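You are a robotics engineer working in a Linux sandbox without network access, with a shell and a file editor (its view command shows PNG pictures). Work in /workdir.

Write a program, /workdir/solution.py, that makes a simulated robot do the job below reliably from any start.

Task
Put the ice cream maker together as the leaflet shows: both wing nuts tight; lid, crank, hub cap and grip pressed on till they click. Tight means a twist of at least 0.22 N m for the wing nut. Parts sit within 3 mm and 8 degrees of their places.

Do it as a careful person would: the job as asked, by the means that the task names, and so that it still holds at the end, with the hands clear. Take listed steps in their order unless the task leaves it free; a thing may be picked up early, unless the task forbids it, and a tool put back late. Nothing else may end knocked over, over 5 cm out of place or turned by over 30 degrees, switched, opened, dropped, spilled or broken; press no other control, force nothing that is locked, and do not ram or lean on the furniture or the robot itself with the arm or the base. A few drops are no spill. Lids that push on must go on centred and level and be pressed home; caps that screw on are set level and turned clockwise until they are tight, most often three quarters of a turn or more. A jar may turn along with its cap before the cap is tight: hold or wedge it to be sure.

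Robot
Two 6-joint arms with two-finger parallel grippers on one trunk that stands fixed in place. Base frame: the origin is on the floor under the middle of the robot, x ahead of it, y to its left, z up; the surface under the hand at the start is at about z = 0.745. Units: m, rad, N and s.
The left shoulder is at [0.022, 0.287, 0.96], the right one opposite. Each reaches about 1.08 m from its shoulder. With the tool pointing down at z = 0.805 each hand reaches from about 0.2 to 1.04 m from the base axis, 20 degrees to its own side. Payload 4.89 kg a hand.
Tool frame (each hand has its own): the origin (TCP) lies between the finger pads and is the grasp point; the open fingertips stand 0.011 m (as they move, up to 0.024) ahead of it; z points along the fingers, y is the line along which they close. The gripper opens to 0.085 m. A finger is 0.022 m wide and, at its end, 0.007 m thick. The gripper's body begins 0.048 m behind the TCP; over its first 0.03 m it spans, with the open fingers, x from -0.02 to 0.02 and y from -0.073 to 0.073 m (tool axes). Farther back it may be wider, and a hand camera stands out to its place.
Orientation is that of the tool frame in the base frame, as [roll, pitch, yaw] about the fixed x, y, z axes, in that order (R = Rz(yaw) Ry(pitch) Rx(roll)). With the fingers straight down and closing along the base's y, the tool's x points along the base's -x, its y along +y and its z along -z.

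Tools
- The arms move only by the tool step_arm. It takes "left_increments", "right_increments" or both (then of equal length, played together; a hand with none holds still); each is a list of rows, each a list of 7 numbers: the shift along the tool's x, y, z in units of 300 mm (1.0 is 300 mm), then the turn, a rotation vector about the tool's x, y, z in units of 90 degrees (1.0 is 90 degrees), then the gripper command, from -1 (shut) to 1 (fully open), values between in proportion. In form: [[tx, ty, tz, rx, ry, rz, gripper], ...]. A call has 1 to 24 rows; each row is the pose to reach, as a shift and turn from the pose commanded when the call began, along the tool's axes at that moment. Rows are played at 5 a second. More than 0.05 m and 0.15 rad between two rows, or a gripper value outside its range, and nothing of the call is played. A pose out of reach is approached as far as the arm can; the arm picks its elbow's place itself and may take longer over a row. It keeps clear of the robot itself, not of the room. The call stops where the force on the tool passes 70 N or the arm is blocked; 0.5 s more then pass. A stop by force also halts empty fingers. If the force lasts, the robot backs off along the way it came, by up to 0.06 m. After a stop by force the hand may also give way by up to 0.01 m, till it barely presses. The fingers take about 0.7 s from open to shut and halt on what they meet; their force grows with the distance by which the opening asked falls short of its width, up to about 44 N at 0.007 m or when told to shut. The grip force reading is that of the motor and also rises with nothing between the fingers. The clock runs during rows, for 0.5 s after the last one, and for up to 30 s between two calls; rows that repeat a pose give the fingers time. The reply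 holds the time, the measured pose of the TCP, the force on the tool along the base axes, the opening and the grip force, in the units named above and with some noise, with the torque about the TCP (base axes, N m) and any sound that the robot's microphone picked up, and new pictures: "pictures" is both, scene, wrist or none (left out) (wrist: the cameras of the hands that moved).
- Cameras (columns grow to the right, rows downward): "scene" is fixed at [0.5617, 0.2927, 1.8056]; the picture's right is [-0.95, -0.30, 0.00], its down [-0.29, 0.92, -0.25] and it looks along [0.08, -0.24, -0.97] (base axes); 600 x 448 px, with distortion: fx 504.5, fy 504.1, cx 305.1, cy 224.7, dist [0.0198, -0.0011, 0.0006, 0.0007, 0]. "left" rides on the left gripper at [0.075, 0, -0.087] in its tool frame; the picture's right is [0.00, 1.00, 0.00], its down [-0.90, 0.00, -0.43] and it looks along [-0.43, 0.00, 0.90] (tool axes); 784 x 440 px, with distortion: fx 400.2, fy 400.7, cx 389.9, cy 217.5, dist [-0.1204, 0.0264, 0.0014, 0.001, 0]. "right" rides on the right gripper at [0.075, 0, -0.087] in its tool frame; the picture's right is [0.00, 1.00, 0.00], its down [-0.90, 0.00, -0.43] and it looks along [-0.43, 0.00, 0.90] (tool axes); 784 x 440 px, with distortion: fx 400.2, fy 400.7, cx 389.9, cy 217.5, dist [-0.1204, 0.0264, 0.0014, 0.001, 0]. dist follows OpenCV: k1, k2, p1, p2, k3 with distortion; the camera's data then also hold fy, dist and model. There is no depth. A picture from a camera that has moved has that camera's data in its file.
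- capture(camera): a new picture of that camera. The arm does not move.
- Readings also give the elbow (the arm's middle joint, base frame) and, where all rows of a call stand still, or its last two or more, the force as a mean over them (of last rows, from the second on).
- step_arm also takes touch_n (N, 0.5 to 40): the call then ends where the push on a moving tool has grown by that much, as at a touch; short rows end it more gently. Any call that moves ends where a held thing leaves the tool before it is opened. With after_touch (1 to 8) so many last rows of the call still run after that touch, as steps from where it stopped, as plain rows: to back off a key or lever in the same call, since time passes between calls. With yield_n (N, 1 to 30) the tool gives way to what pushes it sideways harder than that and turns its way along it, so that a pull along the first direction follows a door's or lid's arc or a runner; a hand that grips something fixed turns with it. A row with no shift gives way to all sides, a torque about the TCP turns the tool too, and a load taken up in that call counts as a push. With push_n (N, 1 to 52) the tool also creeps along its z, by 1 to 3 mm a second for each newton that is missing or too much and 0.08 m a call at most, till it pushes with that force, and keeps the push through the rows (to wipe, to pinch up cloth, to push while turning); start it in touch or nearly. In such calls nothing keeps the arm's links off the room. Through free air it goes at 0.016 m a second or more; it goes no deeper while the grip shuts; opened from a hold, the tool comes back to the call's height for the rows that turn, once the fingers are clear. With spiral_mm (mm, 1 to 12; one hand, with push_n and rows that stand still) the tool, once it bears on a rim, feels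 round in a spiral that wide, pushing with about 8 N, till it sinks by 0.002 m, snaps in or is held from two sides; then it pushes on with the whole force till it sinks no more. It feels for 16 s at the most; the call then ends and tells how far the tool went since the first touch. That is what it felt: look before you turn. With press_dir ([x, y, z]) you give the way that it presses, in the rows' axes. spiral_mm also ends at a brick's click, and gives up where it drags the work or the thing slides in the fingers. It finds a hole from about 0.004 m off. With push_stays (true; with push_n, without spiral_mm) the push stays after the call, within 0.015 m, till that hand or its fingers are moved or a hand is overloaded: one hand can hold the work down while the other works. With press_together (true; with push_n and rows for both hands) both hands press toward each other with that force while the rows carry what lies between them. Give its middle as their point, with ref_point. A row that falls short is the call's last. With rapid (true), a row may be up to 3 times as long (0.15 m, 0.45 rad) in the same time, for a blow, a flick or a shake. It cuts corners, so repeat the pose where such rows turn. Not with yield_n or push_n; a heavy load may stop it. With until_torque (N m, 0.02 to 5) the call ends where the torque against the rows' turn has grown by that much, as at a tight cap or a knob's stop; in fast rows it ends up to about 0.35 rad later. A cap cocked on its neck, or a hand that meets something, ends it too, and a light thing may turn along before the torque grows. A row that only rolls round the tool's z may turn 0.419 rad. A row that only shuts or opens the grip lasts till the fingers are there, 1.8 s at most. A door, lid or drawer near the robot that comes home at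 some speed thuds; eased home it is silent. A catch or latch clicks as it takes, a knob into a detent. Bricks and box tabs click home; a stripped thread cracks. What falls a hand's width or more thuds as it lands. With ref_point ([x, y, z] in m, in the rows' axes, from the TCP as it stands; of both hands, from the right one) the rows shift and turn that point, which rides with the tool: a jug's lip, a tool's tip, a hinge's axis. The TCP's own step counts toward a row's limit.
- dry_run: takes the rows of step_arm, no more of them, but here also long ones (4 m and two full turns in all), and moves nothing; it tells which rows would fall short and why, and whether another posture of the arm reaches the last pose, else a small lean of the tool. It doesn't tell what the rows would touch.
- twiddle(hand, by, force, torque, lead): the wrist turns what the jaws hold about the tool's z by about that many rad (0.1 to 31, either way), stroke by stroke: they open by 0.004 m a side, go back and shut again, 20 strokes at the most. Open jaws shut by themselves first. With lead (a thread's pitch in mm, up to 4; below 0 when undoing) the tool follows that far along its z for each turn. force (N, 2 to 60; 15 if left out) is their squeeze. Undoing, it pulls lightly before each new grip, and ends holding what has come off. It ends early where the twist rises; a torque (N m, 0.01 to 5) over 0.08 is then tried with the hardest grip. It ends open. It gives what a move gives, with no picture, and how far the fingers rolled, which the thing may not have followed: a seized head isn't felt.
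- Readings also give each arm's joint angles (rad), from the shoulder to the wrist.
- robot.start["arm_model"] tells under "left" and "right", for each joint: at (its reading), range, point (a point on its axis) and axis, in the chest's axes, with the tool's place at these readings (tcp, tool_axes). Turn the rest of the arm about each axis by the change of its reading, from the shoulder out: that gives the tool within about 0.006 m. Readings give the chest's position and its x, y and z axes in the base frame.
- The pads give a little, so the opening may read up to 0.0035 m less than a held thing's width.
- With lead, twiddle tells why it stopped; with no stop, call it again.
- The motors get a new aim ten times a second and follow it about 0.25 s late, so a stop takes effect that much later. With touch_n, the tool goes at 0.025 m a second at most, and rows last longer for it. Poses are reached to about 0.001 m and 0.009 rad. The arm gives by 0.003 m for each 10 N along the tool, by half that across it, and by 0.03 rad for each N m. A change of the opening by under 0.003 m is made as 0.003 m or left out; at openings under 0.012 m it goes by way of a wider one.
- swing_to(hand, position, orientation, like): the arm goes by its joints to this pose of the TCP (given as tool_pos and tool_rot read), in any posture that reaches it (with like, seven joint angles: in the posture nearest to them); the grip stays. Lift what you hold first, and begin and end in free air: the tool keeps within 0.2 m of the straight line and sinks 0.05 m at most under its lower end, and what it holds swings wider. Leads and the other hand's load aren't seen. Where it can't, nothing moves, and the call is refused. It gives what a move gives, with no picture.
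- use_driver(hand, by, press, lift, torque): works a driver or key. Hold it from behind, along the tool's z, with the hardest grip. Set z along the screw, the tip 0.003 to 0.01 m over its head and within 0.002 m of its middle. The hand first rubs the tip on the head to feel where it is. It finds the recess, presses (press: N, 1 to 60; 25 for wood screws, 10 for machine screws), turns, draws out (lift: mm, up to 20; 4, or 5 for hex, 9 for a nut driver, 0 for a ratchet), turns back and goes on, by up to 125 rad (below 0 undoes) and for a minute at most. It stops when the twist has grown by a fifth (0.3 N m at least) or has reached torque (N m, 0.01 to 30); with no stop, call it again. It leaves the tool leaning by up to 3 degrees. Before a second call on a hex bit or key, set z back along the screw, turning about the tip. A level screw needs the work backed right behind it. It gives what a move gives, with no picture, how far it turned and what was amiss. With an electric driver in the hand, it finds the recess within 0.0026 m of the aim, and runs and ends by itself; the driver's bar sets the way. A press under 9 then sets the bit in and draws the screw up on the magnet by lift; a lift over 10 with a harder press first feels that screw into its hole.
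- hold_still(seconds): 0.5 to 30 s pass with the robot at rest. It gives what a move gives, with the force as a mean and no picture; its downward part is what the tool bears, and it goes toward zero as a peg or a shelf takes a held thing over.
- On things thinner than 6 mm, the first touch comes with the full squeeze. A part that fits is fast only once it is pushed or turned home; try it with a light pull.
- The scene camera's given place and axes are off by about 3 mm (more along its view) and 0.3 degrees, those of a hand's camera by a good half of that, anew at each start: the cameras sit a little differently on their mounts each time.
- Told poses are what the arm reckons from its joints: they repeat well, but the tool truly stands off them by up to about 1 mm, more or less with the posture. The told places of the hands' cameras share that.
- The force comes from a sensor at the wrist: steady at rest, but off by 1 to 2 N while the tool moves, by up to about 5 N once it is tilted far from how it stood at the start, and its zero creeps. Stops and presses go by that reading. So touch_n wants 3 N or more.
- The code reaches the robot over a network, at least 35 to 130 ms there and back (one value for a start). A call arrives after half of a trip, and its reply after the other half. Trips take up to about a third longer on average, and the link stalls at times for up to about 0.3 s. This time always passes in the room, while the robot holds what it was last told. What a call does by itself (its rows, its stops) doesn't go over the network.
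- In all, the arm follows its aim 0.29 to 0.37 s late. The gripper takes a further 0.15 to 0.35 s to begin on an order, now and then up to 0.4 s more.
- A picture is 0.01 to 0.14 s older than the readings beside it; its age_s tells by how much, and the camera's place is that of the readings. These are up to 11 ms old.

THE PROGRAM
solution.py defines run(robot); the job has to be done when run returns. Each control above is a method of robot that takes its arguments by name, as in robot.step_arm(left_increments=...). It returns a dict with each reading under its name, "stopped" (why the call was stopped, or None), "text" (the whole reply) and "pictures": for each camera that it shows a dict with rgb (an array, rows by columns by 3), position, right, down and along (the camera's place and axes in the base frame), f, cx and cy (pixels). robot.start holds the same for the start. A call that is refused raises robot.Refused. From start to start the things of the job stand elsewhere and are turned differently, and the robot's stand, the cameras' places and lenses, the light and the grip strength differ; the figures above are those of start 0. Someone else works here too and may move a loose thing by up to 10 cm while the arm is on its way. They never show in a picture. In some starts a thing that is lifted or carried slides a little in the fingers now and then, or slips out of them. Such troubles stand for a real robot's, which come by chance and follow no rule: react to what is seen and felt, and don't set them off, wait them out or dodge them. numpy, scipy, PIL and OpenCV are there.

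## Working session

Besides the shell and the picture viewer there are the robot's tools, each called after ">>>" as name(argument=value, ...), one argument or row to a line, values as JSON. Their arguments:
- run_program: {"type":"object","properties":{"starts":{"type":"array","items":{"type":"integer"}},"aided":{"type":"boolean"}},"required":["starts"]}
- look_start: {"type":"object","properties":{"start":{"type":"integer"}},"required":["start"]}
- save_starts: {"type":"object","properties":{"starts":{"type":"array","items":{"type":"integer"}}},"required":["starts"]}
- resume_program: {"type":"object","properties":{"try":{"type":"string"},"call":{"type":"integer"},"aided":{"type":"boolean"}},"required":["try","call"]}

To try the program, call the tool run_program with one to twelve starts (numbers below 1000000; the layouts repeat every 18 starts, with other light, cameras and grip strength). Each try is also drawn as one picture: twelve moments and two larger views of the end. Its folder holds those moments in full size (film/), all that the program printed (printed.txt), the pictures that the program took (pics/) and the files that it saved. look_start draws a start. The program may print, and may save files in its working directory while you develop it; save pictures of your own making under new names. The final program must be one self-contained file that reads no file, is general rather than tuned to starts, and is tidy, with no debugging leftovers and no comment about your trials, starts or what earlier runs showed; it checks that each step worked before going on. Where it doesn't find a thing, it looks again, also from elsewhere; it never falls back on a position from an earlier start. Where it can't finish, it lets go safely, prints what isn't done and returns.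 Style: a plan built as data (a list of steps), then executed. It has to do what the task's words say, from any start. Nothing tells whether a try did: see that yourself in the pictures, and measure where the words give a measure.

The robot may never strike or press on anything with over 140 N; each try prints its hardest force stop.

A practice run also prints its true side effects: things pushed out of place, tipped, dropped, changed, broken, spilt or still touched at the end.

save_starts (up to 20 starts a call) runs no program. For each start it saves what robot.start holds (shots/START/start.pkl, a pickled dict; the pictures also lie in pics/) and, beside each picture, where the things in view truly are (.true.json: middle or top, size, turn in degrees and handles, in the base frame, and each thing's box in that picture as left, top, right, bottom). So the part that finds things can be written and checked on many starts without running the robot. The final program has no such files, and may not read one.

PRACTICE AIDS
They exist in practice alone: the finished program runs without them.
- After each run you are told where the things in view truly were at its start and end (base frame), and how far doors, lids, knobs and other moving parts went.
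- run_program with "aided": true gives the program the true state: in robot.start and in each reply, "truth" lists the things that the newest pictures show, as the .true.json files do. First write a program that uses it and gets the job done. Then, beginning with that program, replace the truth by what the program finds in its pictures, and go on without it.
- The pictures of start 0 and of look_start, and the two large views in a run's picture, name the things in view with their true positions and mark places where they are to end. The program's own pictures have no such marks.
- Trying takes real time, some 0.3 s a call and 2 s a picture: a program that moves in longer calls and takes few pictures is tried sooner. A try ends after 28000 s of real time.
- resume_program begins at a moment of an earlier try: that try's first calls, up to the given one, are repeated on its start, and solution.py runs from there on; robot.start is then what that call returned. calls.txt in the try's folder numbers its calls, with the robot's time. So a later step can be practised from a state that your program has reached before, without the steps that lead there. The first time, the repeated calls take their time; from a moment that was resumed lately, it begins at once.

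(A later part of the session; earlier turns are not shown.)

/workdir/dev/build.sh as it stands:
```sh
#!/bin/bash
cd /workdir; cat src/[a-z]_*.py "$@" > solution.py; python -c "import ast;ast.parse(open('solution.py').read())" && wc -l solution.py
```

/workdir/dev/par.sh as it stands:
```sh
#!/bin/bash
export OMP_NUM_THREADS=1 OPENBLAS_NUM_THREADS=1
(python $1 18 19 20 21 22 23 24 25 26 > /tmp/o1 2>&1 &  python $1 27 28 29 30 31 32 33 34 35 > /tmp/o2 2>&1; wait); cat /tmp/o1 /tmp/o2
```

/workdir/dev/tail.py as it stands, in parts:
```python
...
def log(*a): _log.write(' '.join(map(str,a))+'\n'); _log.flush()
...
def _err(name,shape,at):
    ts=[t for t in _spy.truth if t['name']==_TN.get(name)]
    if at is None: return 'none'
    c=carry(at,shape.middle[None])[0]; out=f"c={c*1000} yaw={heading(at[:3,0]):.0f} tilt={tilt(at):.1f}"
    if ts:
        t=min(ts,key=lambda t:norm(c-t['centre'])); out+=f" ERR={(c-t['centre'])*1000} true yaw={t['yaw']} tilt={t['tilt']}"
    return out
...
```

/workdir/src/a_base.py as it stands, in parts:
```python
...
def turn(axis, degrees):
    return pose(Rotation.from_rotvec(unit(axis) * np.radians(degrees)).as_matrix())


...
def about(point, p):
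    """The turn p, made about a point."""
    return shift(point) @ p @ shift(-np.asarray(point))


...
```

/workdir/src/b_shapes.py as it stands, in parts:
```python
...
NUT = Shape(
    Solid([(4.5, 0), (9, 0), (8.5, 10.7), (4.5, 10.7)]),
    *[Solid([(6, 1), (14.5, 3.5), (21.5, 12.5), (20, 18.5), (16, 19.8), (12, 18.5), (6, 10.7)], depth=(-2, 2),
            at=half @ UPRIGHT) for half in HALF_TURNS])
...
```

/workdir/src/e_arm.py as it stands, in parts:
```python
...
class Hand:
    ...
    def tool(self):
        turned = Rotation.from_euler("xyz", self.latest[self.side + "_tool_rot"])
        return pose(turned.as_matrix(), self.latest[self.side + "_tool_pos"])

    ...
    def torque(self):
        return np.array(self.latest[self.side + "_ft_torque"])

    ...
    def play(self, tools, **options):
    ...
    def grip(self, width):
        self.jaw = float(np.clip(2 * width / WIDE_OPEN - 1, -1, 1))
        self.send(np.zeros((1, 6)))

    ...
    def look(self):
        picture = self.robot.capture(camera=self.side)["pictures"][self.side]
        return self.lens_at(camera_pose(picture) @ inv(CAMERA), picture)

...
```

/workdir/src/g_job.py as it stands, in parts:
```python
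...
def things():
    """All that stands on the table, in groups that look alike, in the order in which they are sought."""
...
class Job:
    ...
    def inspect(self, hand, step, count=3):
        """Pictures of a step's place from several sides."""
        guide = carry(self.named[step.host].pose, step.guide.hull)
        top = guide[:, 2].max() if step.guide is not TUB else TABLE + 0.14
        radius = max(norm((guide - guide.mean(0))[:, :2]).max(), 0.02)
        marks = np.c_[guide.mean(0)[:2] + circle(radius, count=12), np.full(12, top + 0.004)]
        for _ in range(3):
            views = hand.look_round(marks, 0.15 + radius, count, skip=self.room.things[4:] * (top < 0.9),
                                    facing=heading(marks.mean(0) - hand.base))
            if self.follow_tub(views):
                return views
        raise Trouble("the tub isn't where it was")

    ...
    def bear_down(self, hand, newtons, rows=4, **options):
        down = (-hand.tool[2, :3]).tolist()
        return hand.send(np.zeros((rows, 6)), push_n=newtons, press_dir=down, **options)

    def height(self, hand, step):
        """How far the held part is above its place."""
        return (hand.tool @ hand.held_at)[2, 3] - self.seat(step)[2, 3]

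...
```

```bash
cd /workdir && python - <<'EOF'
p='src/g_job.py'; s=open(p).read()
s=s.replace("skip=self.room.things[4:] * (top < 0.9),","skip=[thing for thing in self.room.things if thing.fitted],")
open(p,'w').write(s)
EOF
cp /tmp/poses*.pkl /tmp/close*.pkl data/; timeout 560 dev/par.sh dev/p1.py
```

```text
Traceback (most recent call last):
  File "/workdir/dev/p1.py", line 27, in <module>
    hand,hold=job.fetch(step)
              ~~~~~~~~~^^^^^^
  File "/workdir/src/g_job.py", line 227, in fetch
    hold = best_hold(hand, thing, choices, *resting_goals(self.room, thing, thing.pose[2, :3]), 0.03)
                                            ~~~~~~~~~~~~~^^^^^^^^^^^^^^^^^^^^^^^^^^^^^^^^^^^^^
  File "/workdir/src/f_grasp.py", line 110, in resting_goals
    for target, cost in [(0, 0), (25, 15), (lean, 60)] + [(90, 30)] * (lean > 115):
                                                         ~~~~~~~~~~~^~~~~~~~~~~~~~
TypeError: can't multiply sequence by non-int of type 'numpy.bool'
Traceback (most recent call last):
  File "/workdir/dev/p1.py", line 27, in <module>
    hand,hold=job.fetch(step)
              ~~~~~~~~~^^^^^^
  File "/workdir/src/g_job.py", line 227, in fetch
    hold = best_hold(hand, thing, choices, *resting_goals(self.room, thing, thing.pose[2, :3]), 0.03)
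                                            ~~~~~~~~~~~~~^^^^^^^^^^^^^^^^^^^^^^^^^^^^^^^^^^^^^
  File "/workdir/src/f_grasp.py", line 110, in resting_goals
    for target, cost in [(0, 0), (25, 15), (lean, 60)] + [(90, 30)] * (lean > 115):
                                                         ~~~~~~~~~~~^~~~~~~~~~~~~~
TypeError: can't multiply sequence by non-int of type 'numpy.bool'
```

```bash
cd /workdir && sed -i 's/\[(90, 30)\] \* (lean > 115)/[(min(lean, 90), 30 if lean > 115 else 60)]/' src/f_grasp.py && timeout 560 dev/par.sh dev/p1.py
```

```text
18 [-91.0, -90.0] 9s t=299.0 . . . !!bridge: the fingers can't get at the bridge . . . rcra(92>12 L33>61 o24 c11) . . . . . !!crank: the crank won't stand . rgri(85>0 L45>40 o24 c7) .
19 [-90.0, -95.0] 6s t=247.8 . . . . . . . . . rgri(86>0 L16>70 o24 c8) .
20 [-92.0, -90.0] 11s t=306.6 . . . . . . . . rcra(90>12 L50>41 o24 c14) . rcap(89>0 L59>30 o16 c10) !!hub cap: the fingers can't get at the hub cap rgri(86>0 L26>60 o24 c6) .
21 [-92.0, -89.0] 6s t=254.0 . . . . . . . rcra(90>12 L31>61 o24 c10) . . rgri(87>0 L39>50 o24 c8) .
22 [-90.0, -89.0] 6s t=246.0 . . . . . . !!second wing nut: the fingers can't get at the second wing nut . . rgri(87>0 L17>70 o24 c9) .
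23 [-90.0, -90.0] 7s t=251.6 . . . . . . . . . rgri(86>0 L16>70 o24 c7) .
24 [-90.0, -85.0] 11s t=348.4 . . . . . rnut(129>90 L9>30 o24 c36) rnut(90>90 L20>20 o24 c67) rnut(90>90 L10>10 o24 c66) rnut(90>25 L0>65 o24 c27) rnut(25>0 L15>40 o24 c5) . . . . rgri(112>0 L52>60 o24 c11) .
25 [-85.0, -96.0] 8s t=253.6 . . . . !!bushing: the fingers can't get at the bushing . rnut(37>0 L18>20 o24 c2) . rcra(90>12 L40>51 o24 c7) . . rgri(87>0 L37>50 o24 c6) .
26 [-90.0, -77.0] 10s t=287.6 . . . . . . . rcra(95>12 L26>70 o24 c8) . rcap(179>90 L29>60 o24 c36) rcap(90>0 L50>40 o24 c11) !!hub cap: the fingers can't get at the hub cap rgri(86>0 L26>60 o24 c6) .
27 [-90.0, -87.0] 16s t=348.0 . ldas(99>99 L31>31 o24 c69) ldas(99>0 L43>70 o10 c16) . . !!bridge: the fingers can't get at the bridge . rnut(0>0 L20>20 o24 c6) . . . . . !!first wing nut: the first wing nut won't stand . !!crank: the fingers can't get at the crank . !!hub cap: the fingers can't get at the hub cap rgri(86>0 L47>40 o24 c9) .
28 [-90.0, -88.0] 7s t=232.2 . . . . . . . . . rgri(88>0 L18>70 o24 c8) .
29 [-90.0, -87.0] 8s t=288.2 . . . !!bridge: the fingers can't get at the bridge . . . . . . . . !!second wing nut: the second wing nut won't stand !!crank: the fingers can't get at the crank . rgri(86>0 L16>70 o24 c7) .
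30 [-90.0, -90.0] 7s t=241.4 . . . . . . . . . rgri(87>0 L27>60 o24 c6) .
31 [-90.0, -84.0] 7s t=227.0 . . . !!bridge: the fingers can't get at the bridge . rnut(43>0 L12>40 o24 c3) . !!second wing nut: the fingers can't get at the second wing nut . . rgri(87>0 L27>60 o24 c6) .
32 [-93.0, -93.0] 7s t=279.4 . . . . . . rnut(128>90 L18>20 o24 c35) rnut(90>25 L20>45 o24 c20) . rcra(90>12 L40>51 o24 c11) . . rgri(85>0 L25>60 o24 c6) .
33 [-90.0, -91.0] 7s t=269.6 . . . . . . . . rcra(91>12 L32>61 o24 c8) . . rgri(84>0 L46>40 o24 c8) .
34 [-86.0, -90.0] 8s t=321.6 . . . . lbus(61>0 L13>60 o24 c8) . . . rnut(39>0 L19>20 o24 c3) . rcra(92>12 L32>61 o24 c14) . . rgri(85>0 L35>50 o24 c5) .
35 [-90.0, -95.0] 6s t=255.0 . . . . . . . . . . rgri(86>0 L16>70 o24 c7) .
```

```bash
cd /workdir && cat > dev/x_screw.py <<'EOF'

def _twist(self,hand,axis,degrees,per_row=8,**o):
    n=int(np.ceil(abs(degrees)/per_row))
    return hand.play(np.array([about(axis,turn(Z,-degrees*k/n))@hand.tool for k in range(1,n+1)]),**o)
def _screw(self,hand,hold,step):
    thing=hand.load
    self.bear_down(hand,3,4)
    axis=(hand.tool@hand.held_at)[:3,3]; total=0; m0=hand.torque[2]
    for stroke in range(9):
        tight=False
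        while hand.roll<2.75 and not tight:
            d=min(60,np.degrees(2.85-hand.roll))
            tight=_twist(self,hand,axis,d,push_n=3,until_torque=0.1); total+=d
            log(f'  turned {total:.0f} h={self.height(hand,step)*1000:.2f} Mz={hand.torque[2]-m0:.2f}')
        if tight: break
        hand.load=None; hand.grip(0.056); _twist(self,hand,axis,-180); hand.grip(0); hand.load=thing
        hand.held_at=turn(Z,180)@hand.held_at
        hand.look(); log('  truth',_err(thing.name,NUT,hand.tool@hand.held_at))
    top=1.3 if step.part.startswith('second') and _spy.start['left_tool_pos'][1]*1e4%2<1 else 0.36
    for k in range(40):
        if hand.roll>2.9:
            hand.load=None; hand.grip(0.056); _twist(self,hand,axis,-180); hand.grip(0); hand.load=thing
            hand.held_at=turn(Z,180)@hand.held_at
        _twist(self,hand,axis,3,1.5)
        log(f'  small {k} roll={np.degrees(hand.roll):.1f} h={self.height(hand,step)*1000:.2f} Mz={hand.torque[2]-m0:.2f} F={hand.force} w={hand.width*1000:.1f}')
        if abs(hand.torque[2]-m0)>top or self.latest.get('heard'): break
Job.screw=_screw
EOF
dev/build.sh dev/tail.py dev/x_screw.py
```

```text
1727 solution.py
```

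>>> run_program(
  starts=[59,64,66,55],
  aided=true,
)

```text
start 59: the program ran to its end; ended at 550 s after 342 calls; force stops 0; side effects: none; picture: runs/016_start59/film.png
truly, at the start (base frame, m): ice cream maker tub middle [0.697, 0.095, 0.826], turned 170.0 degrees; cream can middle [0.784, 0.5, 0.807], turned -4.0 degrees; dasher middle [0.789, 0.321, 0.841], turned 44.0 degrees; freezer bridge middle [0.82, -0.19, 0.769], turned -90.0 degrees; shaft bushing middle [0.664, 0.354, 0.765], turned -113.0 degrees; cream can lid middle [0.628, 0.529, 0.767], turned 21.0 degrees; wing nut middle [0.701, -0.138, 0.765], turned 170.0 degrees; wing nut middle [0.776, -0.061, 0.765], turned -85.0 degrees; freezer crank middle [0.64, -0.138, 0.777], turned -90.0 degrees; hub cap middle [0.59, -0.284, 0.764], turned -2.0 degrees; crank grip middle [0.77, -0.383, 0.758], turned 136.0 degrees; second ice cream maker parts board middle [0.72, -0.19, 0.759], turned -90.0 degrees; first ice cream maker parts board middle [0.696, 0.411, 0.756], turned -90.0 degrees
truly, at the end (base frame, m): ice cream maker tub middle [0.697, 0.095, 0.826], turned 170.0 degrees; cream can middle [0.698, 0.095, 0.813], turned -24.0 degrees; dasher middle [0.698, 0.095, 0.851], turned -9.0 degrees; freezer bridge middle [0.696, 0.094, 0.891], turned 170.0 degrees; shaft bushing middle [0.697, 0.094, 0.895], turned -124.0 degrees; cream can lid middle [0.698, 0.095, 0.87], turned -11.0 degrees; wing nut middle [0.701, -0.138, 0.765], turned 170.0 degrees; wing nut middle [0.776, -0.061, 0.765], turned -85.0 degrees; freezer crank middle [0.64, -0.138, 0.777], turned -90.0 degrees; crank grip middle [0.77, -0.383, 0.758], turned 136.0 degrees; first ice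 cream maker parts board middle [0.696, 0.411, 0.756], turned -90.0 degrees
can: the can slipped out of the fingers
lid: the lid slipped out of the fingers
bridge: the bridge slipped out of the fingers
bushing: the tub isn't where it was
first wing nut: the tub isn't where it was
first wing nut: the tub isn't where it was
first wing nut: the tub isn't where it was

start 64: the program ran to its end; ended at 710 s after 411 calls; force stops 0; side effects: none; picture: runs/016_start64/film.png
truly, at the start (base frame, m): ice cream maker tub middle [0.611, -0.081, 0.826], turned 5.0 degrees; cream can middle [0.746, 0.296, 0.807], turned 89.0 degrees; dasher middle [0.679, 0.093, 0.841], turned 62.0 degrees; freezer bridge middle [0.72, -0.34, 0.769], turned -90.0 degrees; shaft bushing middle [0.584, 0.119, 0.765], turned 147.0 degrees; cream can lid middle [0.638, 0.229, 0.767], turned -152.0 degrees; wing nut middle [0.608, -0.282, 0.765], turned -159.0 degrees; wing nut middle [0.488, -0.359, 0.765], turned 49.0 degrees; freezer crank middle [0.54, -0.288, 0.777], turned -90.0 degrees; hub cap middle [0.635, -0.471, 0.764], turned -111.0 degrees; crank grip middle [0.851, -0.423, 0.758], turned -16.0 degrees; first ice cream maker parts board middle [0.615, 0.206, 0.756], turned -88.0 degrees; second ice cream maker parts board middle [0.62, -0.34, 0.759], turned -90.0 degrees
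truly, at the end (base frame, m): ice cream maker tub middle [0.64, -0.082, 0.826], turned 5.0 degrees; cream can middle [0.641, -0.081, 0.813], turned 70.0 degrees; dasher middle [0.64, -0.081, 0.851], turned 6.0 degrees; freezer bridge middle [0.64, -0.082, 0.891], turned 5.0 degrees; shaft bushing middle [0.64, -0.081, 0.895], turned 139.0 degrees; cream can lid middle [0.641, -0.081, 0.87], turned 178.0 degrees; wing nut middle [0.608, -0.282, 0.765], turned -159.0 degrees; wing nut middle [0.734, -0.073, 0.908], turned 96.0 degrees; freezer crank middle [0.54, -0.288, 0.777], turned -90.0 degrees; hub cap middle [0.635, -0.471, 0.764], turned -111.0 degrees; crank grip middle [0.851, -0.423, 0.758], turned -16.0 degrees; first ice cream maker parts board middle [0.615, 0.206, 0.756], turned -88.0 degrees; second ice cream maker parts board middle [0.62, -0.34, 0.759], turned -90.0 degrees
first wing nut: the tub isn't where it was
second wing nut: the tub isn't where it was
second wing nut: the tub isn't where it was
second wing nut: the tub isn't where it was

start 66: the program ran to its end; ended at 726 s after 410 calls; force stops 0; side effects: none; picture: runs/016_start66/film.png
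truly, at the start (base frame, m): ice cream maker tub middle [0.663, 0.098, 0.826], turned 113.0 degrees; cream can middle [0.74, 0.46, 0.807], turned -90.0 degrees; dasher middle [0.764, 0.298, 0.841], turned -139.0 degrees; freezer bridge middle [0.77, -0.19, 0.769], turned -90.0 degrees; shaft bushing middle [0.819, 0.46, 0.755], turned -69.0 degrees; cream can lid middle [0.623, 0.418, 0.767], turned 83.0 degrees; wing nut middle [0.662, -0.075, 0.765], turned -158.0 degrees; wing nut middle [0.645, -0.145, 0.765], turned 154.0 degrees; freezer crank middle [0.59, -0.138, 0.777], turned -90.0 degrees; hub cap middle [0.825, -0.234, 0.754], turned -64.0 degrees; crank grip middle [0.559, -0.253, 0.768], turned 37.0 degrees; second ice cream maker parts board middle [0.67, -0.19, 0.759], turned -90.0 degrees; first ice cream maker parts board middle [0.67, 0.39, 0.756], turned -90.0 degrees
truly, at the end (base frame, m): ice cream maker tub middle [0.677, 0.073, 0.826], turned 101.0 degrees; cream can middle [0.678, 0.073, 0.813], turned -140.0 degrees; dasher middle [0.677, 0.073, 0.851], turned -79.0 degrees; freezer bridge middle [0.677, 0.072, 0.891], turned -79.0 degrees; shaft bushing middle [0.678, 0.073, 0.895], turned -124.0 degrees; cream can lid middle [0.678, 0.073, 0.87], turned 34.0 degrees; wing nut middle [0.695, -0.02, 0.909], turned -80.0 degrees; wing nut middle [0.645, -0.145, 0.765], turned 154.0 degrees; freezer crank middle [0.59, -0.138, 0.777], turned -90.0 degrees; hub cap middle [0.825, -0.234, 0.754], turned -64.0 degrees; first ice cream maker parts board middle [0.67, 0.39, 0.756], turned -90.0 degrees; second ice cream maker parts board middle [0.67, -0.19, 0.759], turned -90.0 degrees; ice cream maker leaflet middle [0.998, 0.051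, 0.878], turned -89.0 degrees
first wing nut: the tub isn't where it was
second wing nut: the tub isn't where it was
second wing nut: the tub isn't where it was
second wing nut: the tub isn't where it was

start 55: the program ran to its end; ended at 318 s after 188 calls; force stops 0; side effects: none; picture: runs/016_start55/film.png
truly, at the start (base frame, m): ice cream maker tub middle [0.72, 0.147, 0.826], turned -30.0 degrees; cream can middle [0.817, 0.509, 0.807], turned 69.0 degrees; dasher middle [0.886, 0.375, 0.841], turned -152.0 degrees; freezer bridge middle [0.87, -0.14, 0.769], turned -90.0 degrees; shaft bushing middle [0.711, 0.371, 0.765], turned -30.0 degrees; cream can lid middle [0.629, 0.569, 0.765], turned 26.0 degrees; wing nut middle [0.751, -0.019, 0.765], turned 168.0 degrees; wing nut middle [0.748, -0.112, 0.765], turned -177.0 degrees; freezer crank middle [0.69, -0.088, 0.777], turned -90.0 degrees; hub cap middle [0.726, -0.166, 0.764], turned 85.0 degrees; crank grip middle [0.736, -0.325, 0.758], turned -133.0 degrees; second ice cream maker parts board middle [0.77, -0.14, 0.759], turned -90.0 degrees; first ice cream maker parts board middle [0.767, 0.459, 0.756], turned -95.0 degrees
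truly, at the end (base frame, m): ice cream maker tub middle [0.72, 0.147, 0.826], turned -30.0 degrees; cream can middle [0.72, 0.146, 0.813], turned 37.0 degrees; dasher middle [0.72, 0.145, 0.851], turned 150.0 degrees; freezer bridge middle [0.83, -0.091, 0.766], turned -108.0 degrees; shaft bushing middle [0.711, 0.371, 0.765], turned -30.0 degrees; cream can lid middle [0.72, 0.146, 0.87], turned -28.0 degrees; wing nut middle [0.751, -0.019, 0.765], turned 168.0 degrees; wing nut middle [0.748, -0.112, 0.765], turned -177.0 degrees; freezer crank middle [0.69, -0.088, 0.777], turned -90.0 degrees; hub cap middle [0.726, -0.166, 0.764], turned 85.0 degrees; crank grip middle [0.736, -0.325, 0.758], turned -133.0 degrees; second ice cream maker parts board middle [0.77, -0.14, 0.759], turned -90.0 degrees; first ice cream maker parts board middle [0.767, 0.459, 0.756], turned -95.0 degrees
bridge: the bridge slipped out of the fingers
bridge: the bridge slipped out of the fingers
bridge: the fingers can't get at the bridge
```

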